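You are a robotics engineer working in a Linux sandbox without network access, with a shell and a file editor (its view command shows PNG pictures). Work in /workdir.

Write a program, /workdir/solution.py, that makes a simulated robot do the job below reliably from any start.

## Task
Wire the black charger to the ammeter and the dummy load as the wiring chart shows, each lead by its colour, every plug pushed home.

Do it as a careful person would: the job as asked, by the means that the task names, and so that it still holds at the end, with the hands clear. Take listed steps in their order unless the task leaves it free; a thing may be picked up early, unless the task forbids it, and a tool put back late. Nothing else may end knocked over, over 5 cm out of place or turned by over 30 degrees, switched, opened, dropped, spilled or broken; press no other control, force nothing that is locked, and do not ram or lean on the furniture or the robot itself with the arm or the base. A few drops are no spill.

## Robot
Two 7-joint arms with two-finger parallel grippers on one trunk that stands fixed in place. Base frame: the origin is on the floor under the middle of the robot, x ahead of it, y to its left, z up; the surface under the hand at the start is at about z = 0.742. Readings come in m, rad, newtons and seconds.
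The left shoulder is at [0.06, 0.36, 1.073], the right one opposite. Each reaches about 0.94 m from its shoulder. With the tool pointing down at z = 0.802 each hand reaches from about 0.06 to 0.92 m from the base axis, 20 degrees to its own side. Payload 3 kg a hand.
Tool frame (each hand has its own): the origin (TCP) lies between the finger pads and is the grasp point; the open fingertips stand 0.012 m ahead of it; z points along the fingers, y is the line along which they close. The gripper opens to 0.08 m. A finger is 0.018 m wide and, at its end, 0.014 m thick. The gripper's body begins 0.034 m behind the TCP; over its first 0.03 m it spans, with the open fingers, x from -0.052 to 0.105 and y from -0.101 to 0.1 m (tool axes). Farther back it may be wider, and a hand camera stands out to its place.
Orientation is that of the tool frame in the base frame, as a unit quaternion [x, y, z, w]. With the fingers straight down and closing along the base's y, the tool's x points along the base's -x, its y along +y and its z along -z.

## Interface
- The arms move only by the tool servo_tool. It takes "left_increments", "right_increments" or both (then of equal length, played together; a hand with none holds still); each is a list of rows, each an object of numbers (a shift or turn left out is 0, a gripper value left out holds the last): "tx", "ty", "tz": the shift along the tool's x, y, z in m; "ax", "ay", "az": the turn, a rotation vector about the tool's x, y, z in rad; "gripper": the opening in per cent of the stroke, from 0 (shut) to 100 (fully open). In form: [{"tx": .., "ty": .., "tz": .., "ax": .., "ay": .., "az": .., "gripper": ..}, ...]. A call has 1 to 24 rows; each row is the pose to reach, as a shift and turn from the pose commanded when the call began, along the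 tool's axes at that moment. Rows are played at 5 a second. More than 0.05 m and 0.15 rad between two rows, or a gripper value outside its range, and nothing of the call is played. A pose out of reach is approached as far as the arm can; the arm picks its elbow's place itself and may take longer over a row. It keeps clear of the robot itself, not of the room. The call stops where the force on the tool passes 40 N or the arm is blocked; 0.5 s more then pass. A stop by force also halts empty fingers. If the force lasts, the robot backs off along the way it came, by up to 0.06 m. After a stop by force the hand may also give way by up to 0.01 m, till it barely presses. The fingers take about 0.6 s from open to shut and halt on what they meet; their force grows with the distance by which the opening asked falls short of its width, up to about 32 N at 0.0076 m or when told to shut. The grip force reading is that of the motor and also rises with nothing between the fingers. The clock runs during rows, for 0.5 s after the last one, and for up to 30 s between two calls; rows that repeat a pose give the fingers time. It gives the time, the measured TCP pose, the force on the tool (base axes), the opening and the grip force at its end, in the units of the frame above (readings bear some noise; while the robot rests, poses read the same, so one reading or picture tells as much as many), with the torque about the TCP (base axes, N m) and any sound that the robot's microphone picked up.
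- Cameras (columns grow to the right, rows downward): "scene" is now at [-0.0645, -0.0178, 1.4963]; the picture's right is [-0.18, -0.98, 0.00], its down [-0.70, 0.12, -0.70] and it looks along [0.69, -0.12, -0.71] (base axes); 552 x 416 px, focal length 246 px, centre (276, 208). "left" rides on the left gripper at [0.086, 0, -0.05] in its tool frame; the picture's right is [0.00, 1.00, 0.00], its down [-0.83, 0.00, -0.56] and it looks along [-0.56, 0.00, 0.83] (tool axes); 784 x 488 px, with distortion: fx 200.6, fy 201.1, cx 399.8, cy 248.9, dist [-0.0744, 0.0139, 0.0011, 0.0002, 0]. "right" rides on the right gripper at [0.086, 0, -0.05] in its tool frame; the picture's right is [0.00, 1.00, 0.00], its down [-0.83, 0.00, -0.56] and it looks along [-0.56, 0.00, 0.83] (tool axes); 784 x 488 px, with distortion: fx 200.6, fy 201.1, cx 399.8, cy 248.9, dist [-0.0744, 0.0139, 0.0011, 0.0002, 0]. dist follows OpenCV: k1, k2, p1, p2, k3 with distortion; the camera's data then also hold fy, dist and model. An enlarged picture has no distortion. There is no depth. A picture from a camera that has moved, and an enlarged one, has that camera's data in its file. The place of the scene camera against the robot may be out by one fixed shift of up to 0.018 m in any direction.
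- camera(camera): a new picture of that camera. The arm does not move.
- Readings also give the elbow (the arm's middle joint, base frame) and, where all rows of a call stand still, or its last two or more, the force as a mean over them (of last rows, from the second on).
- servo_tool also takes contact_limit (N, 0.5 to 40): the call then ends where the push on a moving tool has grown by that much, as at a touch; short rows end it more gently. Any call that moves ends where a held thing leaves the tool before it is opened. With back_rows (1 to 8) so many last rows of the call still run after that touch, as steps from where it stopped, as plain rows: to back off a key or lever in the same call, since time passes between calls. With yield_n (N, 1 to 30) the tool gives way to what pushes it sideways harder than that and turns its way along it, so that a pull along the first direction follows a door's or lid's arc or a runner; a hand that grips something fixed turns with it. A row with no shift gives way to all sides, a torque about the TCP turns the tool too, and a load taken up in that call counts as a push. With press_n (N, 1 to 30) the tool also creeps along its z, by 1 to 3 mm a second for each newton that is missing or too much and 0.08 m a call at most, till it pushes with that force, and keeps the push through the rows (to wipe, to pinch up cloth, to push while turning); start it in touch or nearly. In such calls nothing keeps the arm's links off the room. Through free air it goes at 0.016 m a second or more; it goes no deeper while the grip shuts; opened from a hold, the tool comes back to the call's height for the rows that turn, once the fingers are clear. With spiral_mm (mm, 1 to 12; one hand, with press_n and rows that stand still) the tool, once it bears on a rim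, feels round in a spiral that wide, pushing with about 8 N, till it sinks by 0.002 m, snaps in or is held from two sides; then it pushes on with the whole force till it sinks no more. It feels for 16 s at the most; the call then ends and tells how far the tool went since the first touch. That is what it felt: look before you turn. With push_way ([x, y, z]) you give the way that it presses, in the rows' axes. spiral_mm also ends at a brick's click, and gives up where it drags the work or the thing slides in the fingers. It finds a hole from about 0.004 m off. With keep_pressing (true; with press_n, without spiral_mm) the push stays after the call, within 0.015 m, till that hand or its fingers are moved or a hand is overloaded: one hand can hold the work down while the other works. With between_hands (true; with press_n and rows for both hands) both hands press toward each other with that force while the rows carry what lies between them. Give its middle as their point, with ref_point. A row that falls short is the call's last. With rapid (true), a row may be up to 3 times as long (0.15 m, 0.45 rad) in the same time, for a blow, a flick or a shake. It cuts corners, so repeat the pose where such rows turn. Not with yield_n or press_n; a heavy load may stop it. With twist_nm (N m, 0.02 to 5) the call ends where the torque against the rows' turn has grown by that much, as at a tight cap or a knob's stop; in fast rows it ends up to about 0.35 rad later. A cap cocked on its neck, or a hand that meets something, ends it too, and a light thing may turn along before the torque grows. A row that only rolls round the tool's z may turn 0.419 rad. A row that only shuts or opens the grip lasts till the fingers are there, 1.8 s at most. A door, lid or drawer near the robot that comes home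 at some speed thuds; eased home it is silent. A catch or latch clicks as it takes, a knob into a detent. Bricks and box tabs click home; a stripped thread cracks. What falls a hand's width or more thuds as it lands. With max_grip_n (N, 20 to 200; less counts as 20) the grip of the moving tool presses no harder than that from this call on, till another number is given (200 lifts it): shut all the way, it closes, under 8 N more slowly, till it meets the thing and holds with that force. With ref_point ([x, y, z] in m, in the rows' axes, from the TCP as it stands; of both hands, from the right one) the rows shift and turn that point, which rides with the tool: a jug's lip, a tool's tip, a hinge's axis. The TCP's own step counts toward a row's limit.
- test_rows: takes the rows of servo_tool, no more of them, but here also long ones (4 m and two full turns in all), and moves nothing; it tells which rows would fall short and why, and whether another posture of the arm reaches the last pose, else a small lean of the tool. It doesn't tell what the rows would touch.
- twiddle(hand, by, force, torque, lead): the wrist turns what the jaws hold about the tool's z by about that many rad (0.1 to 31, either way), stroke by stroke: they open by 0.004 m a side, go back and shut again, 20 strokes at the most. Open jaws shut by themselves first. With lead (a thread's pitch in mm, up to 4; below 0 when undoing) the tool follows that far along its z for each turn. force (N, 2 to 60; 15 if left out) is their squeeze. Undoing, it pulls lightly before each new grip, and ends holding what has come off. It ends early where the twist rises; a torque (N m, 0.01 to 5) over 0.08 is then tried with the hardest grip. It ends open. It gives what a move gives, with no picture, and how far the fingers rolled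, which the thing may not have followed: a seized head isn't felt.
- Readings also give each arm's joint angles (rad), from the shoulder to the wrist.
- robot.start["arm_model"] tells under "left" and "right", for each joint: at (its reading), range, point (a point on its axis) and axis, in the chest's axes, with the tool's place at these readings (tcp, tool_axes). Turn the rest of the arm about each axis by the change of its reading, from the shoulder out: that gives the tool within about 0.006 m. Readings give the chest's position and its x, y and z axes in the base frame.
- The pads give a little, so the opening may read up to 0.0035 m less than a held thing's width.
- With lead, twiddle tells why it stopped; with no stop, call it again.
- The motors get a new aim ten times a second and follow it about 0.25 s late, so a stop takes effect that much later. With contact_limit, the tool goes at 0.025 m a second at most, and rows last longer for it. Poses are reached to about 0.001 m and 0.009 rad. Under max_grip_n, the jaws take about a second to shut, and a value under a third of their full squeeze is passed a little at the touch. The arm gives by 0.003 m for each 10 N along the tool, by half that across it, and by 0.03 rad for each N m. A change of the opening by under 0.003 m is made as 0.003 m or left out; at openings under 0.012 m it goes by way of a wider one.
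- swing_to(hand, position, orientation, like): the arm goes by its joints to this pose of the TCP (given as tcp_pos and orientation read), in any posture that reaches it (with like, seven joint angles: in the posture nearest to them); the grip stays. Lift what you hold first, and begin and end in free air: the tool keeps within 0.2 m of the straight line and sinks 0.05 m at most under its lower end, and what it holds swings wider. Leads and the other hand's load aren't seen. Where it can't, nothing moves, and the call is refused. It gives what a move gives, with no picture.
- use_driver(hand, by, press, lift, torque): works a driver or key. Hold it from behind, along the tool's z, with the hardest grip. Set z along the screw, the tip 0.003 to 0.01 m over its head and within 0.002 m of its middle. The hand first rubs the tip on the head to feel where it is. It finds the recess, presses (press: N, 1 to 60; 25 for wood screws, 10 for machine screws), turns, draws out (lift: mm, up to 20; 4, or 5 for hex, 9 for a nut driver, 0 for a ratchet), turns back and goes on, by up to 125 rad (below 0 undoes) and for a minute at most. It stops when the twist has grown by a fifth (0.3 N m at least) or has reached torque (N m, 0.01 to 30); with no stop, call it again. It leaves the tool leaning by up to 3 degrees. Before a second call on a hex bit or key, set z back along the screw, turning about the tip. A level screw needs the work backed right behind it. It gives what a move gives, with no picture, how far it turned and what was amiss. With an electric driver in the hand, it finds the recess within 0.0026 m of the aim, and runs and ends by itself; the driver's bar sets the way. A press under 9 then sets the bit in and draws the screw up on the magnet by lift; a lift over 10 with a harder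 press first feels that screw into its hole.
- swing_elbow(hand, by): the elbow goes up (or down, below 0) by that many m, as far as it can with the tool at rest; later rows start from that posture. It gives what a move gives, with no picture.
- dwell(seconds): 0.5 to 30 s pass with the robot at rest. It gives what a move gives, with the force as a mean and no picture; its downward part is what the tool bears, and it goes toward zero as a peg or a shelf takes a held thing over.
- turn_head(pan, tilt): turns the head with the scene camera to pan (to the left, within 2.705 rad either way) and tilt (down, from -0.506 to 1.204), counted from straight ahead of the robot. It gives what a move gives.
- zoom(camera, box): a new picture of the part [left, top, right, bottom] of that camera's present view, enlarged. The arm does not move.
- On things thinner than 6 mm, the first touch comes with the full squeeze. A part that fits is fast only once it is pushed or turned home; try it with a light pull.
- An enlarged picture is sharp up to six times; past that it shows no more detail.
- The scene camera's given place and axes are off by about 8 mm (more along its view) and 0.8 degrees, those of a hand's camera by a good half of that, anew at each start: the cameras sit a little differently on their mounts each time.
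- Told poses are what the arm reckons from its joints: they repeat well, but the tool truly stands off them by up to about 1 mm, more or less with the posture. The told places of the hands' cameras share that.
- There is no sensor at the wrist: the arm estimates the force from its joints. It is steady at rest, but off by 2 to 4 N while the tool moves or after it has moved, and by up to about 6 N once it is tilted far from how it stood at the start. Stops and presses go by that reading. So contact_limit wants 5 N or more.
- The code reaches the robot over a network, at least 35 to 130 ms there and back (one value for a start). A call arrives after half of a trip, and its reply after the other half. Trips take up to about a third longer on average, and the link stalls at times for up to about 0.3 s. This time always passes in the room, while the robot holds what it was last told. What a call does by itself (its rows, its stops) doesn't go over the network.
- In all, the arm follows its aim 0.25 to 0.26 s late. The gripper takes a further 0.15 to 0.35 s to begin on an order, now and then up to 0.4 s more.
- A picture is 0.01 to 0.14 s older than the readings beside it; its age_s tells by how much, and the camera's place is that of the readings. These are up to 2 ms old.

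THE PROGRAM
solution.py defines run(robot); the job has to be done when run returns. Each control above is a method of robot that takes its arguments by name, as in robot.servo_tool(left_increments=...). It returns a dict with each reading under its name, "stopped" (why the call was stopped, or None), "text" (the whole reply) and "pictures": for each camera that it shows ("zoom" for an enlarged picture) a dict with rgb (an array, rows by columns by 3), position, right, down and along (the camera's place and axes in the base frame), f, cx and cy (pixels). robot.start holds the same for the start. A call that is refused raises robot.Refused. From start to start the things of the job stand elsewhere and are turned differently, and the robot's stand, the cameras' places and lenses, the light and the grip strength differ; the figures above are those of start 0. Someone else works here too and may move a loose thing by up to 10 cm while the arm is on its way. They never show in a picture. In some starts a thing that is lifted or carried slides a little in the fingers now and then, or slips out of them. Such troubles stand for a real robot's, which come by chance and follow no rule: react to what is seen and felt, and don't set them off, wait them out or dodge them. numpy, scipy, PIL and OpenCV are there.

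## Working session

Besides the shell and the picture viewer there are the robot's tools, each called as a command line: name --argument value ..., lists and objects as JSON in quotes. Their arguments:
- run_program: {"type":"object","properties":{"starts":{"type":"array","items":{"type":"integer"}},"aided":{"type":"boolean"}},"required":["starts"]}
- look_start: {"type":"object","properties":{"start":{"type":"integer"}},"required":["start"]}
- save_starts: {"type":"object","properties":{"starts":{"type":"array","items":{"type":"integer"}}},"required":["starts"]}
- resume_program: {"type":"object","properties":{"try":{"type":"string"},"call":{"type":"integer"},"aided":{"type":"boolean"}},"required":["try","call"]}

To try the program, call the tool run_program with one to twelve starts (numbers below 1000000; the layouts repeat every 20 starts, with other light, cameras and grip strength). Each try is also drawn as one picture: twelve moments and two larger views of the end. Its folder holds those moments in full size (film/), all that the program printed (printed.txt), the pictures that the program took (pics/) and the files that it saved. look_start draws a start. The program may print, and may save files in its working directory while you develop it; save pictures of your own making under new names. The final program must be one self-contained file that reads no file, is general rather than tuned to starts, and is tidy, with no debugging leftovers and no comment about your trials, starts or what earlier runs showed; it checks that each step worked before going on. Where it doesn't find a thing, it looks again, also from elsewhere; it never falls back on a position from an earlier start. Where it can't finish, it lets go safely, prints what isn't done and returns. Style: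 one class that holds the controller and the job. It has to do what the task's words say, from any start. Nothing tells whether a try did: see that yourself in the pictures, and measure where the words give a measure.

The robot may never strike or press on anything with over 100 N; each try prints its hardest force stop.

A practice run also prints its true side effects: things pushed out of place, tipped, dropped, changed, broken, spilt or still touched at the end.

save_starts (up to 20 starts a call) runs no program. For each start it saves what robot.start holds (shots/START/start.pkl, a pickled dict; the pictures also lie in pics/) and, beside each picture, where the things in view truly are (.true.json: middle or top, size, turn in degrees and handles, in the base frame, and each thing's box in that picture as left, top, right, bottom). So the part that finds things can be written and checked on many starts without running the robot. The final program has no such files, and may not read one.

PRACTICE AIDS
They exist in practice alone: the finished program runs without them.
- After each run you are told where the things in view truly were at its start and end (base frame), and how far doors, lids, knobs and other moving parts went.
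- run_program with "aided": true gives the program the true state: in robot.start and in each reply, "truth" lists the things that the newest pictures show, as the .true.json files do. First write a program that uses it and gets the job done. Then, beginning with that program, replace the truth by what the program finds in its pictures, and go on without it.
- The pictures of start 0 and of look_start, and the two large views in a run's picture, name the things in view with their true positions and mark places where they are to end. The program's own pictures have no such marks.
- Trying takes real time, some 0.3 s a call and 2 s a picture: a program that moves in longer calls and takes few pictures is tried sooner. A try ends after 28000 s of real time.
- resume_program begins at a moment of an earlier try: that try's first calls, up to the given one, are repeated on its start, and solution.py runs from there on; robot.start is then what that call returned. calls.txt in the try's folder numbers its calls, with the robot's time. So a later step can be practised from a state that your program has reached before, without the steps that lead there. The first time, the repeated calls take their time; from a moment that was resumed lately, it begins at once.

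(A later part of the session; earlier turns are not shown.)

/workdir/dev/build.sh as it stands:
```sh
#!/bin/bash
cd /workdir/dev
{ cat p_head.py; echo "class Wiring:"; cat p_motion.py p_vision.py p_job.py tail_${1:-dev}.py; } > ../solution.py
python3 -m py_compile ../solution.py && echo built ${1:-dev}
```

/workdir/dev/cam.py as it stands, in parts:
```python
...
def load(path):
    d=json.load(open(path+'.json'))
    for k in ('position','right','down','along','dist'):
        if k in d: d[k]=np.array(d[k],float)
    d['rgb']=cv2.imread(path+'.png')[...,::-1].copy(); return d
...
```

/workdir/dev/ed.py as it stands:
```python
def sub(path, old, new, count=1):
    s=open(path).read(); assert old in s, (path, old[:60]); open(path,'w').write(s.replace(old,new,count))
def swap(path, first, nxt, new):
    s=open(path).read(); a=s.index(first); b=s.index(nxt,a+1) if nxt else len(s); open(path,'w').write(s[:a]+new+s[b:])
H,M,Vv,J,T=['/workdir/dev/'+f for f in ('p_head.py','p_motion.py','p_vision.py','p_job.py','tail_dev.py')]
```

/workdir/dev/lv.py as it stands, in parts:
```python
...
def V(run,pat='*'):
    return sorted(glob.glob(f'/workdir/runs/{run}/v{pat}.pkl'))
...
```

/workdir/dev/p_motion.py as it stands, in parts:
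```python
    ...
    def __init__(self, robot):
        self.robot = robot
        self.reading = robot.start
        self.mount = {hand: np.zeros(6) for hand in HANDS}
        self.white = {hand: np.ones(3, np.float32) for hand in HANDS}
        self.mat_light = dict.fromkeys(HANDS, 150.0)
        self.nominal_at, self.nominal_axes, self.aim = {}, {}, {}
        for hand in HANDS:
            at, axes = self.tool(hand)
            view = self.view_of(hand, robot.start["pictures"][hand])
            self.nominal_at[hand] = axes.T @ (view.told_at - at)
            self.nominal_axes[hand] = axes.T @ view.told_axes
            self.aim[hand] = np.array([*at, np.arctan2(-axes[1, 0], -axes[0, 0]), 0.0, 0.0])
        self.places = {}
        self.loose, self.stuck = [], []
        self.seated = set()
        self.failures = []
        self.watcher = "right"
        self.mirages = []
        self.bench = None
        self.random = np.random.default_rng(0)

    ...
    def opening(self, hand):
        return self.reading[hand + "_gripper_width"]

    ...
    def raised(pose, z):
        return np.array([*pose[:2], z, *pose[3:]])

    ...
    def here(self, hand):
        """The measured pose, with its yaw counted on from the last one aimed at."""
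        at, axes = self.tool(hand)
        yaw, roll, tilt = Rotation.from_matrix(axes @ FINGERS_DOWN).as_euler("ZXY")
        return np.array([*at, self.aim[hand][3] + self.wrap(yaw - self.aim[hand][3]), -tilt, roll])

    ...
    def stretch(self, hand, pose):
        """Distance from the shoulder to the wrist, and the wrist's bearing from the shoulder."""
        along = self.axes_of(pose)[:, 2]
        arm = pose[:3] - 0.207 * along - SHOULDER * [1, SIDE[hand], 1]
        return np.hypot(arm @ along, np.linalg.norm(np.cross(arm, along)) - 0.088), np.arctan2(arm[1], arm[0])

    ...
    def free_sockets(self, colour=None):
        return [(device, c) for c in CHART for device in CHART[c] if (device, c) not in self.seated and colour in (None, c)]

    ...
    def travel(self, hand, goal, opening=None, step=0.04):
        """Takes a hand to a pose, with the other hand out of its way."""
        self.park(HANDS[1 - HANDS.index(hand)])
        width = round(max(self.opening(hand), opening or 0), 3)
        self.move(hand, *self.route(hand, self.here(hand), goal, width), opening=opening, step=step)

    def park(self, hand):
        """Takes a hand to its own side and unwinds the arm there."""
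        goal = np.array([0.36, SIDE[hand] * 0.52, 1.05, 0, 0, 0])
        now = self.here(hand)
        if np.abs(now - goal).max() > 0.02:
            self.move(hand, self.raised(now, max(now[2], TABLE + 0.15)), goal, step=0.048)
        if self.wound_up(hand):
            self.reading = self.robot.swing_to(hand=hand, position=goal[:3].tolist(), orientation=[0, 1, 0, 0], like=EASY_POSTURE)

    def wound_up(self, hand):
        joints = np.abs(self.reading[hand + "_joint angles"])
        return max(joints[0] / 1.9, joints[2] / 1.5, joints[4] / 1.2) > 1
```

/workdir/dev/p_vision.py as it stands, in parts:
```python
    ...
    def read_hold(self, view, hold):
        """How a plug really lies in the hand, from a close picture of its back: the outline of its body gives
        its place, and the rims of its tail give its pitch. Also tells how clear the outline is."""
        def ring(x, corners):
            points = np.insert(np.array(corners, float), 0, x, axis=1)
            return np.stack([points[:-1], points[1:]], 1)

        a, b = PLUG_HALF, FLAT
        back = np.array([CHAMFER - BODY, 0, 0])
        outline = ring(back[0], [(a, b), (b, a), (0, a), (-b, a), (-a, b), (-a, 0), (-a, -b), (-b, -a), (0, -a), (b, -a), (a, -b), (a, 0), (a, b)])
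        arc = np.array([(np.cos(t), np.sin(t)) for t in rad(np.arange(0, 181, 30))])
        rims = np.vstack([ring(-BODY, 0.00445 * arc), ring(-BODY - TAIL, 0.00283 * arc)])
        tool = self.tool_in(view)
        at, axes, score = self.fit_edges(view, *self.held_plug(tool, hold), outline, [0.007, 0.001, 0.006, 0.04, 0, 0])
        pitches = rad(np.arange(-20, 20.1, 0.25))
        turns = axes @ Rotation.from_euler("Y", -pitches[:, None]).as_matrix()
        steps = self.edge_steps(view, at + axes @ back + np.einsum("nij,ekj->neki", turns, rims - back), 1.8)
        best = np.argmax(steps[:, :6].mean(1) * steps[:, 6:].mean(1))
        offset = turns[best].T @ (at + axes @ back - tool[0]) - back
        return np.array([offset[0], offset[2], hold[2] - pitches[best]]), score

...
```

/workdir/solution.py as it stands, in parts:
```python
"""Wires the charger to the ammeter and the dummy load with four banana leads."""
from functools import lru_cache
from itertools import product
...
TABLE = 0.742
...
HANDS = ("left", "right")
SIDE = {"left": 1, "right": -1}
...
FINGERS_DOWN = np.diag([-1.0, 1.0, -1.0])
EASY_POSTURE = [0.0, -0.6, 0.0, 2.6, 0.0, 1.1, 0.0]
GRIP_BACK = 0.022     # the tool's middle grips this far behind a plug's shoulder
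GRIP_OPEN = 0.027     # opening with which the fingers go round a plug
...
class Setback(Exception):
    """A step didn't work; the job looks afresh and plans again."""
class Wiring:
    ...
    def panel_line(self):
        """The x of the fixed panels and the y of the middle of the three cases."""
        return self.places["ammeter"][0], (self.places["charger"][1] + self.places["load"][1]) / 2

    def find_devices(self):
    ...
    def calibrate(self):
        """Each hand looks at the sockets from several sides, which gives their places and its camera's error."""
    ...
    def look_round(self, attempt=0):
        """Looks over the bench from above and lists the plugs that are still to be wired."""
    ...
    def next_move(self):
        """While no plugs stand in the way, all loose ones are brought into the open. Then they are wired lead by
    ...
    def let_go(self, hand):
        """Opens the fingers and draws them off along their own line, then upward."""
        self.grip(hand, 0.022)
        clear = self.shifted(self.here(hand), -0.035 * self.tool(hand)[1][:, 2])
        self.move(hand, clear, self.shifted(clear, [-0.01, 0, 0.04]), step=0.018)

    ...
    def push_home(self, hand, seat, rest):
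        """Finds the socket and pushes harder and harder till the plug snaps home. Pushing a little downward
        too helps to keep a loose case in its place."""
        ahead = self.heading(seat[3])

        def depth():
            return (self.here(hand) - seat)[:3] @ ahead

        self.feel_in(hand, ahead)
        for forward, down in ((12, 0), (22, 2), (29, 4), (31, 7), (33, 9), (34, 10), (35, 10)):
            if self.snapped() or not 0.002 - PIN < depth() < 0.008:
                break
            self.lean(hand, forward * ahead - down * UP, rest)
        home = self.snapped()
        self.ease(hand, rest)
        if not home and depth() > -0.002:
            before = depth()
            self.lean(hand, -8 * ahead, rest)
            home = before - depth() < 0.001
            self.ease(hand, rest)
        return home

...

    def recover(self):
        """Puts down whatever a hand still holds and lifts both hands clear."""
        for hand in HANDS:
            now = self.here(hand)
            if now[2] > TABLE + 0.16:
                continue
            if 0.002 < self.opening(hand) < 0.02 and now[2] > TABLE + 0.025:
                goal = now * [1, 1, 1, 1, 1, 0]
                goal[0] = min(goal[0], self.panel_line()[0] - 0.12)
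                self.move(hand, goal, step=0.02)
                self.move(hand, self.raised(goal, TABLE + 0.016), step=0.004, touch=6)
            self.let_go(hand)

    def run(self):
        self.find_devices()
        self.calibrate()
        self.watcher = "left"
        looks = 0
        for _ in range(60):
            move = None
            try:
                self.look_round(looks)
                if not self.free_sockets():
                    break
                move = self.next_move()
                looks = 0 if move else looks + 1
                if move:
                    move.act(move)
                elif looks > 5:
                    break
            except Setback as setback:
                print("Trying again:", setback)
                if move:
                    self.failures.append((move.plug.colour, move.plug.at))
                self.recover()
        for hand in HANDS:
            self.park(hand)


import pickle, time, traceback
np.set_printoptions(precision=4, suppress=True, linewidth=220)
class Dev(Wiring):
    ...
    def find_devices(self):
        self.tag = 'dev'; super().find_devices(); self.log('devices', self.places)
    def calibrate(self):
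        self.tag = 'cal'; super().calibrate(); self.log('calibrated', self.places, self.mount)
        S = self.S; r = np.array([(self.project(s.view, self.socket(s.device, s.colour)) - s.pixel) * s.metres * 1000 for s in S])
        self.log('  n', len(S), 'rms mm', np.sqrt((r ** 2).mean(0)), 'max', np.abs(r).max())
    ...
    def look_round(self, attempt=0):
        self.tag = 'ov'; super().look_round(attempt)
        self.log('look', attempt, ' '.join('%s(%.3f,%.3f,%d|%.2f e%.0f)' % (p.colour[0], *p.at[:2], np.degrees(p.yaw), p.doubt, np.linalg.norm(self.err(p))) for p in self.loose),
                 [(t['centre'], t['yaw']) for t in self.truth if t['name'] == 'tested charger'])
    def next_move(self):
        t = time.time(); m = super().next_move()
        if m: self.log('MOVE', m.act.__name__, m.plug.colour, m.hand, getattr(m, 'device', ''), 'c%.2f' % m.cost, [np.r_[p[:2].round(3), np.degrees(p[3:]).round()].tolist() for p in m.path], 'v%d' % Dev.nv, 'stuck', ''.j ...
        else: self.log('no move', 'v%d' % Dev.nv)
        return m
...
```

```bash
cd /workdir; cat dev/lv.py; cd dev; python3 - <<'E'
from lv import *
for run in ['014_start6','014_start9']:
  print(run)
  for f in V(run,'*'):
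    d=pickle.load(open(f,'rb')); h=d['view']['hand']; r=d['reading']
    if 'cal' in f or 'dev' in f[-10:] or 'ovZ' in f: continue
    print(f[-16:],h[0],np.round(r[h+'_joint angles'],2),np.round(r[h+'_tcp_pos'],2), np.round(r[h+'_elbow'],2))
E
```

```text
import sys,pickle,time,glob,re
exec(open('/workdir/solution.py').read().split('import pickle, time, traceback')[0])
np.set_printoptions(precision=4, suppress=True, linewidth=220)
class Fake:
    Refused=Exception
    def __init__(s,n): s.start=pickle.load(open(f'/workdir/shots/{n%20}/start.pkl','rb'))
_F={}
def lv(f):
    d=pickle.load(open(f,'rb')); n=int(re.search(r'start(\d+)',f).group(1))%20
    if n not in _F: _F[n]=Fake(n)
    j=Wiring(_F[n]); v=Rec(**d['view']); v.rgb=cv2.imdecode(np.frombuffer(v.rgb,np.uint8),1)[...,::-1].astype(np.float32)
    j.mount=d['mount']; j.white=d['white']; j.places=d['places']; j.seated=d['seated']; j.nominal_at,j.nominal_axes=d['nominal']
    j.mat_light=d.get('mat_light',j.mat_light); j.reading=dict(j.reading,**d['reading'])
    return j,v,d
def bgr(v): return np.ascontiguousarray(v.rgb[...,::-1].astype(np.uint8))
def draw(j,v,im,at,axes,col=(255,0,255),s=1):
    for so in j.plug_solids():
        h=cv2.convexHull(((j.project(v,at+so@axes.T)+0.5)*s*16-8).astype(np.int32)); cv2.polylines(im,[h],True,col,1,cv2.LINE_AA,4)
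def sheet(ims,out,cols=3,W=520,names=None):
    ims=[cv2.resize(i,None,fx=W/i.shape[1],fy=W/i.shape[1],interpolation=cv2.INTER_AREA if W<i.shape[1] else cv2.INTER_CUBIC) for i in ims]
    H=max(i.shape[0] for i in ims); S=np.zeros(((len(ims)+cols-1)//cols*H,cols*W,3),np.uint8)
    for k,i in enumerate(ims):
        if names: cv2.putText(i,names[k],(3,14),0,0.5,(255,0,255),1)
        S[k//cols*H:k//cols*H+i.shape[0],k%cols*W:k%cols*W+min(W,i.shape[1])]=i[:,:W]
    cv2.imwrite(out,S)
def V(run,pat='*'):
    return sorted(glob.glob(f'/workdir/runs/{run}/v{pat}.pkl'))
if __name__=='__main__':
    # lv.py run cols W n n n
    run=sys.argv[1]; fs=[V(run,'%03d_*'%int(n))[0] for n in sys.argv[4:]]
    sheet([bgr(lv(f)[1]) for f in fs],'/workdir/pics/s.png',int(sys.argv[2]),int(sys.argv[3]),[f.split('/')[-1][:-4] for f in fs])
014_start6
art6/v016_ov.pkl l [ 1.11 -0.16 -0.52  2.37 -0.04  0.99  0.62] [0.45 0.1  1.02] [0.1  0.36 1.4 ]
art6/v020_ov.pkl r [ 0.93  0.11 -0.15  2.07  0.09  1.02  0.74] [0.44 0.04 1.01] [ 0.14 -0.27  1.38]
6/v021_pickZ.pkl l [ 1.48  0.48 -0.76  2.17  0.4   0.71 -1.16] [0.48 0.01 0.86] [0.14 0.17 1.32]
art6/v025_ov.pkl l [ 1.53 -0.24 -0.93  2.37 -0.17  0.99  0.72] [0.44 0.1  1.01] [0.12 0.39 1.39]
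art6/v029_ov.pkl l [ 1.68 -0.28 -1.07  2.36 -0.23  1.01  0.78] [0.45 0.1  1.01] [0.14 0.4  1.39]
art6/v033_ov.pkl r [ 1.82  0.25 -1.08  2.05  0.31  1.06  0.58] [0.45 0.04 1.01] [ 0.1  -0.23  1.37]
6/v034_pickZ.pkl r [ 1.21  0.73 -0.77  1.8   0.62  0.97 -0.25] [ 0.6  -0.04  0.86] [ 0.2  -0.14  1.27]
6/v035_holdZ.pkl r [ 0.98  0.6  -0.3   2.16  1.94 -0.16 -1.22] [ 0.54 -0.14  0.8 ] [ 0.22 -0.17  1.29]
014_start9
art9/v016_ov.pkl l [ 0.92  0.05 -0.54  2.15  0.07  1.04  0.34] [0.55 0.16 1.01] [0.15 0.32 1.38]
art9/v020_ov.pkl l [ 1.01  0.05 -0.63  2.15  0.07  1.03  0.34] [0.55 0.16 1.01] [0.15 0.32 1.39]
art9/v024_ov.pkl l [ 1.02  0.05 -0.64  2.15  0.07  1.03  0.34] [0.55 0.16 1.01] [0.14 0.32 1.38]
art9/v028_ov.pkl r [ 0.6   0.46  0.17  1.58 -0.01  1.17  0.76] [0.55 0.1  1.01] [ 0.23 -0.23  1.32]
art9/v032_ov.pkl l [ 1.65  0.15 -1.3   2.15  0.2   1.05  0.23] [0.55 0.16 1.01] [0.13 0.29 1.38]
art9/v036_ov.pkl r [ 0.89  0.46 -0.18  1.57  0.15  1.18  0.66] [0.55 0.1  1.01] [ 0.21 -0.2   1.32]
9/v037_pickZ.pkl l [ 2.45 -0.92 -1.92  2.07 -1.14  1.08 -0.72] [0.57 0.13 0.86] [0.32 0.47 1.24]
9/v038_holdZ.pkl l [ 2.82 -1.19 -2.05  1.75 -1.67  0.98  1.48] [ 0.64 -0.01  0.8 ] [0.37 0.39 1.16]
9/v039_holdZ.pkl l [ 2.79 -1.28 -1.96  1.7  -1.59  1.09  1.36] [ 0.64 -0.01  0.8 ] [0.38 0.4  1.13]
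art9/v043_ov.pkl l [ 2.12 -0.89 -1.49  2.09 -0.85  1.36  0.99] [0.55 0.16 1.01] [0.26 0.52 1.28]
9/v044_pickZ.pkl l [ 2.4  -1.16 -1.76  2.09 -1.31  1.3  -0.35] [0.55 0.11 0.86] [0.33 0.5  1.19]
9/v045_holdZ.pkl l [ 2.45 -1.29 -1.93  2.03 -2.06  1.03  1.54] [0.64 0.1  0.8 ] [0.35 0.5  1.13]
art9/v049_ov.pkl l [ 2.12 -0.87 -1.5   2.09 -0.84  1.34  0.99] [0.55 0.16 1.01] [0.26 0.52 1.28]
9/v050_pickZ.pkl l [ 2.73 -1.16 -1.87  1.76 -1.2   1.31 -0.  ] [0.59 0.02 0.86] [0.37 0.41 1.18]
9/v051_holdZ.pkl l [ 2.86 -1.37 -1.92  1.7  -1.91  1.14  1.55] [ 0.64 -0.05  0.8 ] [0.38 0.37 1.11]
art9/v055_ov.pkl l [ 2.13 -0.9  -1.49  2.09 -0.86  1.36  1.  ] [0.55 0.16 1.01] [0.26 0.52 1.27]
9/v056_pickZ.pkl l [ 2.68 -1.16 -1.83  1.88 -1.22  1.31  0.17] [0.55 0.01 0.86] [0.36 0.42 1.18]
9/v057_holdZ.pkl l [ 1.89 -1.22 -1.93  2.23 -2.01  0.91  1.35] [0.63 0.34 0.8 ] [0.23 0.63 1.15]
art9/v061_ov.pkl l [ 2.09 -0.5  -1.6   2.13 -0.5   1.13  0.76] [0.55 0.16 1.01] [0.21 0.45 1.35]
art9/v065_ov.pkl l [ 1.58  0.11 -1.23  2.15  0.16  1.04  0.27] [0.55 0.16 1.01] [0.14 0.3  1.38]
art9/v069_ov.pkl l [ 1.52  0.09 -1.17  2.15  0.14  1.04  0.28] [0.55 0.16 1.01] [0.14 0.3  1.38]
art9/v073_ov.pkl l [ 1.54  0.1  -1.18  2.15  0.14  1.04  0.28] [0.55 0.16 1.01] [0.14 0.3  1.38]
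art9/v077_ov.pkl l [ 1.57  0.1  -1.21  2.16  0.15  1.03  0.27] [0.55 0.16 1.01] [0.14 0.3  1.38]
9/v078_pickZ.pkl l [ 0.81  0.57 -1.06  2.25  0.86  0.81  0.72] [0.56 0.49 0.86] [0.25 0.26 1.32]
9/v079_holdZ.pkl l [ 0.19  0.55 -0.1   2.36  0.26 -0.22 -0.02] [0.63 0.35 0.8 ] [0.29 0.32 1.3 ]
art9/v083_ov.pkl l [ 0.76  0.04 -0.39  2.16  0.05  1.03  0.34] [0.55 0.16 1.01] [0.15 0.32 1.39]
9/v084_pickZ.pkl l [ 0.81  0.58 -0.33  1.86  0.38  0.79  1.14] [0.61 0.04 0.86] [0.24 0.21 1.3 ]
9/v085_holdZ.pkl l [ 1.    0.88 -0.36  1.66 -0.2   0.31  0.99] [ 0.64 -0.09  0.8 ] [0.24 0.13 1.22]
art9/v089_ov.pkl l [ 0.6   0.04 -0.22  2.16  0.05  1.02  0.35] [0.55 0.16 1.01] [0.15 0.32 1.39]
9/v090_pickZ.pkl l [ 0.79  0.69  0.12  1.62 -0.2   0.9  -0.88] [ 0.5  -0.16  0.86] [0.24 0.16 1.26]
art9/v094_ov.pkl l [ 0.45  0.04 -0.08  2.16  0.04  1.02  0.34] [0.55 0.16 1.01] [0.15 0.33 1.39]
9/v095_pickZ.pkl l [ 0.63  0.64 -0.11  1.7   0.2   0.83  1.26] [0.63 0.01 0.86] [0.27 0.22 1.28]
9/v096_holdZ.pkl l [ 0.42  0.59 -0.44  2.27 -0.75 -0.19  1.02] [0.64 0.31 0.8 ] [0.29 0.3  1.29]
art9/v100_ov.pkl l [-0.09  0.04  0.47  2.16  0.02  1.03  0.38] [0.55 0.16 1.01] [0.15 0.33 1.39]
9/v101_pickZ.pkl r [ 0.99  0.53 -0.32  1.92  0.18  0.81 -0.45] [0.53 0.03 0.86] [ 0.21 -0.18  1.31]
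9/v102_holdZ.pkl r [ 1.47  1.26 -0.91  1.45  0.81  0.49  0.5 ] [0.64 0.15 0.8 ] [ 0.16 -0.05  1.12]
art9/v106_ov.pkl r [ 1.49  0.7  -0.99  1.52  0.64  1.33  0.4 ] [0.55 0.1  1.01] [ 0.15 -0.13  1.28]
9/v107_pickZ.pkl l [ 0.47  0.47  0.48  2.06 -0.4   0.76 -0.49] [ 0.41 -0.1   0.86] [0.23 0.23 1.32]
art9/v111_ov.pkl l [-0.    0.04  0.38  2.15  0.02  1.03  0.37] [0.55 0.16 1.01] [0.15 0.33 1.38]
9/v112_pickZ.pkl l [ 0.24  0.42  0.36  2.12 -0.11  0.64  1.43] [0.53 0.03 0.86] [0.25 0.28 1.33]
9/v113_holdZ.pkl l [ 0.29  0.59 -0.23  2.27 -0.59 -0.23  0.9 ] [0.65 0.26 0.8 ] [0.3  0.31 1.29]
art9/v116_ov.pkl l [-0.92  0.15  1.33  2.16 -0.12  1.03  0.48] [0.55 0.16 1.01] [0.16 0.36 1.38]
```

```bash
cd /workdir/dev; python3 - <<'E'
from ed import *
sub(Vv,"outline, [0.007, 0.001, 0.006, 0.04, 0, 0])","outline, [0.006, 0.003, 0.005, 0.04, 0, 0], tries=24000)")
E
./build.sh dev; python3 t_hold.py 014_start9 014_start6 010_start1 010_start8 2>&1 | cut -c1-170
```

```text
built dev
014_start9 v038 [20.3 -9.2 21.9] [ 19.  -10.8  19.9] err (array([-0.6, -1. ,  0.1]), 'tip', np.float64(-1.1), 'geo', np.float64(-0.6)) 1.44 0.4
014_start9 v039 [ 19.9 -10.9  15.2] [ 16.6 -10.   20.4] err (array([-3.3, -0.2,  0.5]), 'tip', np.float64(-0.2), 'geo', np.float64(1.8)) 1.5 0.3
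014_start9 v045 [ 23.  -10.9  30.8] [ 23.  -10.1  33.6] err (array([-1.4, -1.4, -0.3]), 'tip', np.float64(-1.2), 'geo', np.float64(-0.2)) 1.73 0.3
014_start9 v051 [21.3 -9.1 26.9] [ 21.5 -10.9  26.9] err (array([-0.9, -1.8, -0.4]), 'tip', np.float64(-1.5), 'geo', np.float64(0.2)) 1.43 0.3
014_start9 v057 [21.4 -9.1 27.2] [ 20.9 -10.9  27.4] err (array([-0.8, -1.7, -0.2]), 'tip', np.float64(-1.5), 'geo', np.float64(0.4)) 1.51 0.3
014_start9 v079 [21.7 -9.7 26.9] [ 18.6 -10.4  27.4] err (array([-1.5, -0.9, -0.4]), 'tip', np.float64(-0.7), 'geo', np.float64(0.4)) 1.53 0.3
014_start9 v085 [22.1 -9.4 27.3] [ 21.4 -10.3  26.5] err (array([ 0.4, -0.9, -0.3]), 'tip', np.float64(-0.7), 'geo', np.float64(-0.3)) 1.23 0.3
014_start9 v096 [21.6 -8.9 26.7] [ 22.3 -10.1  25.7] err (array([ 1.5, -1. , -0.3]), 'tip', np.float64(-0.7), 'geo', np.float64(-0.2)) 1.14 0.3
014_start9 v102 [22.2 -9.2 31. ] [21.  -9.4 31. ] err (array([-2.1, -0. , -0. ]), 'tip', np.float64(-0.0), 'geo', np.float64(0.2)) 1.57 0.3
014_start9 v113 [21.3 -9.5 26.9] [ 18.9 -10.2  25.9] err (array([-1.8, -0.3, -0.1]), 'tip', np.float64(-0.3), 'geo', np.float64(-0.2)) 1.67 0.3
014_start6 v035 [21.7 -9.  27.1] [20.8 -9.4 26.8] err (array([-1.1, -0.3,  0. ]), 'tip', np.float64(-0.3), 'geo', np.float64(-0.1)) 1.33 0.3
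010_start1 v016 [22.1 -8.9 31.1] [21.8 -8.8 29.8] err (array([-0.2,  0.4, -0.1]), 'tip', np.float64(0.4), 'geo', np.float64(-0.5)) 1.36 0.3
010_start1 v020 [21.8 -9.2 27.1] [20.8 -9.3 27.9] err (array([-0.6,  0. , -0.2]), 'tip', np.float64(0.1), 'geo', np.float64(0.7)) 1.17 0.3
010_start1 v024 [22.9 -9.3 30.8] [ 21.1 -10.   30.8] err (array([-0.8,  0.3, -0. ]), 'tip', np.float64(0.3), 'geo', np.float64(1.0)) 1.71 0.3
010_start1 v033 [21.6 -8.9 27.1] [19.6 -9.1 26.9] err (array([-0.4,  0.4, -0.2]), 'tip', np.float64(0.5), 'geo', np.float64(0.6)) 1.73 0.3
010_start1 v037 [21.7 -9.3 27. ] [20.8 -9.6 27. ] err (array([-0.8,  0. , -0. ]), 'tip', np.float64(0.0), 'geo', np.float64(0.3)) 1.61 0.3
010_start1 v053 [21.9 -9.3 27.2] [20.5 -9.6 27.4] err (array([-1.3, -0.1,  0.3]), 'tip', np.float64(-0.3), 'geo', np.float64(0.2)) 1.56 0.3
010_start1 v056 [22.5 -9.1 30.9] [20.8 -9.2 29.9] err (array([-1.2,  0.1,  0.4]), 'tip', np.float64(-0.1), 'geo', np.float64(-0.6)) 1.54 0.3
010_start8 v016 [22.1 -8.8 27. ] [20.9 -8.1 27.5] err (array([-2.5,  1.7,  0.5]), 'tip', np.float64(1.4), 'geo', np.float64(1.0)) 1.54 0.3
010_start8 v020 [22.8 -8.9 30.8] [21.9 -7.8 30.8] err (array([-0.9,  1.4,  0.1]), 'tip', np.float64(1.3), 'geo', np.float64(0.2)) 1.8 0.3
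010_start8 v024 [21.9 -9.  27. ] [23.1 -9.4 23.3] err (array([1.3, 0.8, 0.3]), 'tip', np.float64(0.6), 'geo', np.float64(-1.6)) 1.28 0.3
010_start8 v039 [21.6 -8.9 27. ] [20.8 -8.2 23.8] err (array([-0.6,  1.4,  0.9]), 'tip', np.float64(0.8), 'geo', np.float64(-2.0)) 1.42 0.3
010_start8 v048 [21.7 -8.9 26.9] [21.2 -6.9 32.7] err (array([-2.6,  0.1,  0.3]), 'tip', np.float64(0.1), 'geo', np.float64(1.5)) 1.56 0.3
010_start8 v066 [21.7 -9.1 27.3] [20.7 -9.3 27. ] err (array([-1.6,  0. ,  0.1]), 'tip', np.float64(-0.0), 'geo', np.float64(-0.0)) 1.45 0.3
010_start8 v070 [18.8 -8.3 14.7] [13.  -7.4 14.4] err (array([-2. ,  0.3,  0.9]), 'tip', np.float64(-0.2), 'geo', np.float64(-1.2)) 1.58 0.3
```

```bash
cd /workdir/dev; python3 - <<'E'
from ed import *
s=open(M).read()
i=s.index("    def park(self, hand):")
s=s[:i]+'''    def park(self, hand):
        """Takes a hand to its own side."""
        self.unwind(hand)
        goal, now = np.array([0.36, SIDE[hand] * 0.52, 1.05, 0, 0, 0]), self.here(hand)
        if np.abs(now - goal).max() > 0.02:
            self.move(hand, self.raised(now, max(now[2], TABLE + 0.15)), goal, step=0.048)

    def unwind(self, hand):
        """The arm's joints wind up as it works. If they have, it lifts the hand and swings into an easy posture."""
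        joints = self.reading[hand + "_joint angles"]
        if abs(joints[2]) < 1.0 and abs(joints[4]) < 1.0:
            return
        now = self.here(hand)
        high = np.array([min(now[0], 0.44), now[1], 1.05, *now[3:]])
        with suppress(Setback):
            self.move(hand, self.raised(now, max(now[2], TABLE + 0.15)), high, step=0.048)
        if self.here(hand)[2] < 1.0:
            raise Setback(f"the {hand} arm doesn't come up")
        bearing = float(self.stretch(hand, high)[1])
        self.reading = self.robot.swing_to(hand=hand, position=high[:3].tolist(), orientation=[0, 1, 0, 0],
                                           like=[bearing, -0.1, 0, 2.3, 0, 1.0, bearing])
        self.aim[hand] = np.array([*high[:3], 0, 0, 0])
'''
open(M,'w').write(s)
sub(H,'EASY_POSTURE = [0.0, -0.6, 0.0, 2.6, 0.0, 1.1, 0.0]\n','')
sub(H,'from functools import lru_cache','from contextlib import suppress\nfrom functools import lru_cache')
sub(J,'''        if self.wound_up(hand):
            self.park(hand)
        self.travel(hand, pose, opening=0.08, step=0.048)''','''        self.park(HANDS[1 - HANDS.index(hand)])
        self.unwind(hand)
        self.travel(hand, pose, opening=0.08, step=0.048)''')
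sub(J,'''        if not home and depth() > -0.002:''','''        if not home and np.linalg.norm((self.here(hand) - seat)[:3]) < 0.004 and depth() > -0.002:''')
s=open(J).read()
i=s.index("    def recover(self):")
s=s[:i]+'''    def recover(self):
        """Puts down whatever a hand still holds and lifts both hands clear."""
        for hand in HANDS:
            now = self.here(hand)
            if 0.002 < self.opening(hand) < 0.02 and now[2] > TABLE + 0.025:
                goal = now * [1, 1, 1, 1, 1, 0]
                goal[0] = min(goal[0], self.panel_line()[0] - 0.12)
                with suppress(*self.troubles):
                    self.move(hand, goal, step=0.02, touch=15)
                    self.move(hand, self.raised(goal, TABLE + 0.016), step=0.004, touch=6)
            elif now[2] > TABLE + 0.16:
                continue
            with suppress(*self.troubles):
                self.let_go(hand)

    def work(self):
        """Looks, makes the best move and looks again, till all plugs show in their sockets or nothing helps."""
        looks = 0
        for _ in range(60):
            move = None
            try:
                self.look_round(looks)
                if not self.free_sockets() or looks > 6:
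                    return
                move = self.next_move()
                looks = 0 if move else looks + 1
                if move:
                    move.act(move)
            except self.troubles as trouble:
                print("Trying again:", trouble)
                if move:
                    self.failures.append((move.plug.colour, move.plug.at))
                else:
                    looks += 1
                self.recover()

    def run(self):
        try:
            self.find_devices()
            self.calibrate()
            self.work()
        except self.troubles as trouble:
            print("Giving up:", trouble)
        for hand in HANDS:
            with suppress(*self.troubles):
                self.park(hand)
        for device, colour in self.free_sockets():
            print(f"Not done: the {colour} lead isn't plugged into the {device}.")
'''
open(J,'w').write(s)
sub(M,'''        self.watcher = "right"
''','''        self.watcher = "left"
''')
sub(M,'''        self.reading = robot.start
''','''        self.reading = robot.start
        self.troubles = (Setback, robot.Refused)
''')
sub(J,'''                if not self.free_sockets() or looks > 6:
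                    return
''','''                if not self.free_sockets():
                    return
''')
sub(J,'''                    looks += 1
                self.recover()
''','''                    looks += 1
                self.recover()
            if looks > 6:
                return
''')
E
cat build.sh; ./build.sh dev; grep -n "wound_up\|EASY" ../solution.py; sed -n 1,12p p_motion.py
```

```text
#!/bin/bash
cd /workdir/dev
{ cat p_head.py; echo "class Wiring:"; cat p_motion.py p_vision.py p_job.py tail_${1:-dev}.py; } > ../solution.py
python3 -m py_compile ../solution.py && echo built ${1:-dev}
built dev
    """A pose is x, y, z of the tool, then its yaw, its tilt (fingers leaning forward, away from the
    hand's camera) and its roll about the forward direction."""

    def __init__(self, robot):
        self.robot = robot
        self.reading = robot.start
        self.troubles = (Setback, robot.Refused)
        self.mount = {hand: np.zeros(6) for hand in HANDS}
        self.white = {hand: np.ones(3, np.float32) for hand in HANDS}
        self.mat_light = dict.fromkeys(HANDS, 150.0)
        self.nominal_at, self.nominal_axes, self.aim = {}, {}, {}
        for hand in HANDS:
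```

run_program --starts '[6,0,3,4]' --aided true

```text
start 6: the program ran to its end; ended at 727 s after 391 calls; force stops 2, the hardest at 53 N; side effects: none; picture: runs/015_start6/film.png
truly, at the start (base frame, m): red test lead middle [0.435, -0.104, 0.744]; red banana plug middle [0.368, 0.031, 0.748], turned -72.0 degrees; red banana plug middle [0.412, 0.044, 0.748], turned -74.0 degrees; black test lead middle [0.565, -0.218, 0.744]; black banana plug middle [0.525, -0.074, 0.748], turned -82.0 degrees; black banana plug middle [0.571, -0.068, 0.748], turned -90.0 degrees; yellow test lead middle [0.511, 0.23, 0.744]; yellow banana plug middle [0.482, 0.083, 0.748], turned -92.0 degrees; yellow banana plug middle [0.528, 0.081, 0.748], turned -93.0 degrees; green test lead middle [0.363, 0.358, 0.744]; green banana plug middle [0.376, 0.208, 0.748], turned -76.0 degrees; green banana plug middle [0.42, 0.219, 0.748], turned -77.0 degrees; tested charger middle [0.705, 0.24, 0.786], turned -90.0 degrees; nut spinner middle [0.5, 0.462, 0.757], turned 0.0 degrees; brown return box left lid wing middle [0.609, -0.36, 0.741], turned to 0.0 degrees (shut 90.0, open 0.0); brown return box left back ear middle [0.543, -0.35, 0.741], turned to 0.0 degrees (shut 90.0, open 0.0)
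truly, at the end (base frame, m): red test lead middle [0.478, 0.071, 0.759]; red banana plug middle [0.589, 0.188, 0.784], turned 92.0 degrees; red banana plug middle [0.593, 0.099, 0.784], turned -78.0 degrees; black test lead middle [0.505, 0.046, 0.76]; black banana plug middle [0.587, 0.232, 0.784], turned 133.0 degrees; black banana plug middle [0.593, -0.144, 0.784], turned -97.0 degrees; yellow test lead middle [0.45, 0.001, 0.756]; yellow banana plug middle [0.593, -0.056, 0.784], turned -79.0 degrees; yellow banana plug middle [0.593, 0.051, 0.784], turned 56.0 degrees; green test lead middle [0.483, 0.086, 0.762]; green banana plug middle [0.593, -0.1, 0.784], turned -105.0 degrees; green banana plug middle [0.585, 0.276, 0.783], turned -77.0 degrees; blue bus bar middle [0.43, 0.555, 0.755], turned 93.0 degrees; brown return box right front ear middle [0.407, -0.55, 0.741], turned to -0.0 degrees (shut 90.0, open 0.0); brown return box inner wall middle [0.363, -0.45, 0.741], turned to 0.0 degrees (shut 90.0, open 0.0); brown return box wall top middle [0.385, -0.45, 0.741], turned to 0.0 degrees (shut 90.0, open 0.0)
truly, parts that move: brown return box left lid wing turns from 90 (shut) to 0 (open) degrees: 0 at the start, 0 to 0 on the way, 0 at the end; brown return box left back ear turns from 90 (shut) to 0 (open) degrees: 0 at the start, 0 to 0 on the way, 0 at the end; brown return box right front ear turns from 90 (shut) to 0 (open) degrees: -0 at the start, -0 to -0 on the way, -0 at the end; brown return box inner wall turns from 90 (shut) to 0 (open) degrees: 0 at the start, 0 to 0 on the way, 0 at the end; brown return box wall top turns from 90 (shut) to 0 (open) degrees: -0 at the start, -0 to -0 on the way, 0 at the end; brown return box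 front wall turns from 90 (shut) to 0 (open) degrees: -0 at the start, -0 to -0 on the way, -0 at the end; brown return box left side turns from 90 (shut) to 0 (open) degrees: 0 at the start, 0 to 0 on the way, 0 at the end; brown return box left front ear turns from 90 (shut) to 0 (open) degrees: -0 at the start, -0 to -0 on the way, -0 at the end

































































































































































































































































































































































































































































































































































































































































































































































































































































































































































































































































































































































































































































































































































































































































































































































































































































































































































































































































































































































































































































































































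






























































































































































































































































































































































































































































end

start 0: the program ran to its end; ended at 550 s after 315 calls; force stops 0; side effects: none; picture: runs/015_start0/film.png
truly, at the start (base frame, m): red test lead middle [0.657, -0.365, 0.745]; red banana plug middle [0.647, -0.215, 0.748], turned 99.0 degrees; red banana plug middle [0.691, -0.219, 0.748], turned 86.0 degrees; black test lead middle [0.654, -0.269, 0.745]; black banana plug middle [0.597, -0.131, 0.748], turned -112.0 degrees; black banana plug middle [0.641, -0.119, 0.748], turned -72.0 degrees; yellow test lead middle [0.583, 0.113, 0.744]; yellow banana plug middle [0.624, -0.029, 0.748], turned -90.0 degrees; yellow banana plug middle [0.667, -0.013, 0.748], turned -65.0 degrees; green test lead middle [0.523, 0.155, 0.745]; green banana plug middle [0.5, 0.0, 0.748], turned -74.0 degrees; green banana plug middle [0.541, 0.012, 0.748], turned 53.0 degrees; brown return box left front ear middle [0.557, -0.499, 0.741], turned to -0.0 degrees (shut 90.0, open 0.0); brown return box left side middle [0.626, -0.499, 0.741], turned to 0.0 degrees (shut 90.0, open 0.0); brown return box left back ear middle [0.693, -0.499, 0.741], turned to 0.0 degrees (shut 90.0, open 0.0); brown return box front wall middle [0.558, -0.6, 0.741], turned to -0.0 degrees (shut 90.0, open 0.0)
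truly, at the end (base frame, m): red test lead middle [0.623, -0.053, 0.757]; red banana plug middle [0.764, 0.044, 0.784], turned 102.0 degrees; red banana plug middle [0.744, -0.051, 0.784], turned 96.0 degrees; black test lead middle [0.647, -0.108, 0.763]; black banana plug middle [0.756, 0.087, 0.784], turned 113.0 degrees; black banana plug middle [0.743, -0.294, 0.784], turned 61.0 degrees; yellow test lead middle [0.611, -0.191, 0.756]; yellow banana plug middle [0.743, -0.206, 0.784], turned -87.0 degrees; yellow banana plug middle [0.743, -0.099, 0.784], turned 78.0 degrees; green test lead middle [0.637, -0.065, 0.764]; green banana plug middle [0.744, -0.25, 0.784], turned 151.0 degrees; green banana plug middle [0.747, 0.13, 0.784], turned 155.0 degrees; brown return box inner wall middle [0.514, -0.611, 0.741], turned to 0.0 degrees (shut 90.0, open 0.0); brown return box left front ear middle [0.556, -0.51, 0.742], turned to 0.0 degrees (shut 90.0, open 0.0); brown return box wall top middle [0.536, -0.611, 0.741], turned to -0.0 degrees (shut 90.0, open 0.0); brown return box front wall middle [0.558, -0.61, 0.741], turned to -0.0 degrees (shut 90.0, open 0.0)
truly, parts that move: brown return box left front ear turns from 90 (shut) to 0 (open) degrees: -0 at the start, -0 to -0 on the way, 0 at the end; brown return box left side turns from 90 (shut) to 0 (open) degrees: 0 at the start, 0 to 0 on the way, 0 at the end; brown return box left back ear turns from 90 (shut) to 0 (open) degrees: 0 at the start, 0 to 0 on the way, 0 at the end; brown return box front wall turns from 90 (shut) to 0 (open) degrees: -0 at the start, -0 to -0 on the way, -0 at the end; brown return box left lid wing turns from 90 (shut) to 0 (open) degrees: 0 at the start, 0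 to 0 on the way, 0 at the end; brown return box inner wall turns from 90 (shut) to 0 (open) degrees: 0 at the start, 0 to 0 on the way, 0 at the end; brown return box wall top turns from 90 (shut) to 0 (open) degrees: -0 at the start, -0 to -0 on the way, -0 at the end

















































































































































































































































































































































































































































































































































































































































































































































































































































































































































































































































































































































































































































































































































































































































































































































































































































































































































































































































































































































































































































































































































































































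














































































































































































































































































































































































end

start 3: the program ran to its end; ended at 903 s after 538 calls; force stops 0; side effects: none; picture: runs/015_start3/film.png
truly, at the start (base frame, m): red test lead middle [0.429, -0.234, 0.743]; red banana plug middle [0.453, -0.086, 0.748], turned -179.0 degrees; red banana plug middle [0.497, -0.1, 0.748], turned -163.0 degrees; black test lead middle [0.601, -0.204, 0.744]; black banana plug middle [0.624, -0.055, 0.748], turned -107.0 degrees; black banana plug middle [0.668, -0.069, 0.748], turned -109.0 degrees; yellow test lead middle [0.542, 0.191, 0.745]; yellow banana plug middle [0.559, 0.041, 0.748], turned -84.0 degrees; yellow banana plug middle [0.603, 0.054, 0.748], turned -71.0 degrees; green test lead middle [0.485, 0.162, 0.745]; green banana plug middle [0.435, 0.017, 0.748], turned -122.0 degrees; green banana plug middle [0.482, 0.015, 0.748], turned -138.0 degrees; tested charger middle [0.795, 0.158, 0.786], turned -80.0 degrees; brown return box left front ear middle [0.507, -0.449, 0.741], turned to -0.0 degrees (shut 90.0, open 0.0); brown return box left side middle [0.576, -0.449, 0.741], turned to 0.0 degrees (shut 90.0, open 0.0); nut spinner middle [0.599, 0.362, 0.757], turned 0.0 degrees
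truly, at the end (base frame, m): red test lead middle [0.57, -0.018, 0.762]; red banana plug middle [0.693, -0.001, 0.784], turned -91.0 degrees; red banana plug middle [0.666, 0.092, 0.784], turned 106.0 degrees; black test lead middle [0.574, -0.073, 0.759]; black banana plug middle [0.658, 0.135, 0.783], turned 140.0 degrees; black banana plug middle [0.693, -0.244, 0.784], turned -96.0 degrees; yellow test lead middle [0.61, -0.102, 0.761]; yellow banana plug middle [0.693, -0.049, 0.783], turned 35.0 degrees; yellow banana plug middle [0.693, -0.156, 0.784], turned 84.0 degrees; green test lead middle [0.582, -0.019, 0.763]; green banana plug middle [0.693, -0.199, 0.784], turned -91.0 degrees; green banana plug middle [0.65, 0.179, 0.784], turned -88.0 degrees; brown return box inner wall middle [0.463, -0.55, 0.741], turned to 0.0 degrees (shut 90.0, open 0.0); brown return box wall top middle [0.485, -0.55, 0.741], turned to -0.0 degrees (shut 90.0, open 0.0); brown return box front wall middle [0.508, -0.55, 0.741], turned to -0.0 degrees (shut 90.0, open 0.0); brown return box left front ear middle [0.507, -0.449, 0.741], turned to -0.0 degrees (shut 90.0, open 0.0)
truly, parts that move: brown return box left front ear turns from 90 (shut) to 0 (open) degrees: -0 at the start, -0 to -0 on the way, -0 at the end; brown return box left side turns from 90 (shut) to 0 (open) degrees: 0 at the start, 0 to 0 on the way, 0 at the end; brown return box left back ear turns from 90 (shut) to 0 (open) degrees: 0 at the start, 0 to 0 on the way, 0 at the end; brown return box inner wall turns from 90 (shut) to 0 (open) degrees: 0 at the start, 0 to 0 on the way, 0 at the end; brown return box wall top turns from 90 (shut) to 0 (open) degrees: -0 at the start, -0 to -0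 on the way, -0 at the end; brown return box front wall turns from 90 (shut) to 0 (open) degrees: -0 at the start, -0 to -0 on the way, -0 at the end; brown return box left lid wing turns from 90 (shut) to 0 (open) degrees: 0 at the start, 0 to 0 on the way, 0 at the end
















































































































































































































































































































































































































































































































































































































































































































































































































































































































































































































































































































































































































































































































































































































































































































































































































































































































































































































































































































































































































































































































































































































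















































































































































































































































































































































































end

start 4: the program ran to its end; ended at 718 s after 418 calls; force stops 0; side effects: none; picture: runs/015_start4/film.png
truly, at the start (base frame, m): red test lead middle [0.323, -0.371, 0.744]; red banana plug middle [0.332, -0.221, 0.748], turned -94.0 degrees; red banana plug middle [0.377, -0.231, 0.748], turned -101.0 degrees; black test lead middle [0.471, -0.331, 0.744]; black banana plug middle [0.462, -0.209, 0.748], turned -55.0 degrees; black banana plug middle [0.502, -0.186, 0.748], turned -68.0 degrees; yellow test lead middle [0.399, 0.136, 0.744]; yellow banana plug middle [0.426, -0.012, 0.748], turned -72.0 degrees; yellow banana plug middle [0.47, 0.003, 0.748], turned -70.0 degrees; green test lead middle [0.449, 0.045, 0.745]; green banana plug middle [0.413, -0.098, 0.748], turned -88.0 degrees; green banana plug middle [0.458, -0.102, 0.748], turned -95.0 degrees; tested charger middle [0.696, 0.108, 0.786], turned -76.0 degrees; brown return box left back ear middle [0.493, -0.5, 0.741], turned to 0.0 degrees (shut 90.0, open 0.0); brown return box left lid wing middle [0.559, -0.51, 0.741], turned to 0.0 degrees (shut 90.0, open 0.0); brown return box left side middle [0.426, -0.499, 0.741], turned to 0.0 degrees (shut 90.0, open 0.0)
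truly, at the end (base frame, m): red test lead middle [0.458, 0.038, 0.766]; red banana plug middle [0.572, 0.033, 0.784], turned 103.0 degrees; red banana plug middle [0.543, -0.051, 0.784], turned 108.0 degrees; black test lead middle [0.464, -0.116, 0.762]; black banana plug middle [0.543, -0.294, 0.784], turned 115.0 degrees; black banana plug middle [0.561, 0.076, 0.783], turned 105.0 degrees; yellow test lead middle [0.419, -0.125, 0.754]; yellow banana plug middle [0.543, -0.099, 0.783], turned 82.0 degrees; yellow banana plug middle [0.543, -0.206, 0.783], turned -9.0 degrees; green test lead middle [0.44, -0.065, 0.77]; green banana plug middle [0.551, 0.118, 0.783], turned -76.0 degrees; green banana plug middle [0.542, -0.25, 0.784], turned -86.0 degrees; brown return box left front ear middle [0.357, -0.5, 0.741], turned to -0.0 degrees (shut 90.0, open 0.0); brown return box left side middle [0.426, -0.499, 0.741], turned to 0.0 degrees (shut 90.0, open 0.0); brown return box front wall middle [0.358, -0.6, 0.741], turned to -0.0 degrees (shut 90.0, open 0.0); brown return box wall top middle [0.335, -0.6, 0.741], turned to -0.0 degrees (shut 90.0, open 0.0)
truly, parts that move: brown return box left back ear turns from 90 (shut) to 0 (open) degrees: 0 at the start, 0 to 0 on the way, 0 at the end; brown return box left lid wing turns from 90 (shut) to 0 (open) degrees: 0 at the start, 0 to 0 on the way, 0 at the end; brown return box left side turns from 90 (shut) to 0 (open) degrees: 0 at the start, 0 to 0 on the way, 0 at the end; brown return box left front ear turns from 90 (shut) to 0 (open) degrees: -0 at the start, -0 to -0 on the way, -0 at the end; brown return box front wall turns from 90 (shut) to 0 (open) degrees: -0 at the start, -0 to -0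 on the way, -0 at the end; brown return box wall top turns from 90 (shut) to 0 (open) degrees: -0 at the start, -0 to -0 on the way, -0 at the end












































































































































































































































































































































































































































































































































































































































































































































































































































































































































































































































































































































































































































































































































































































































































































































































































































































































































































































































































































































































































































































































































































































































































































































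



















































































































































































































































end
```

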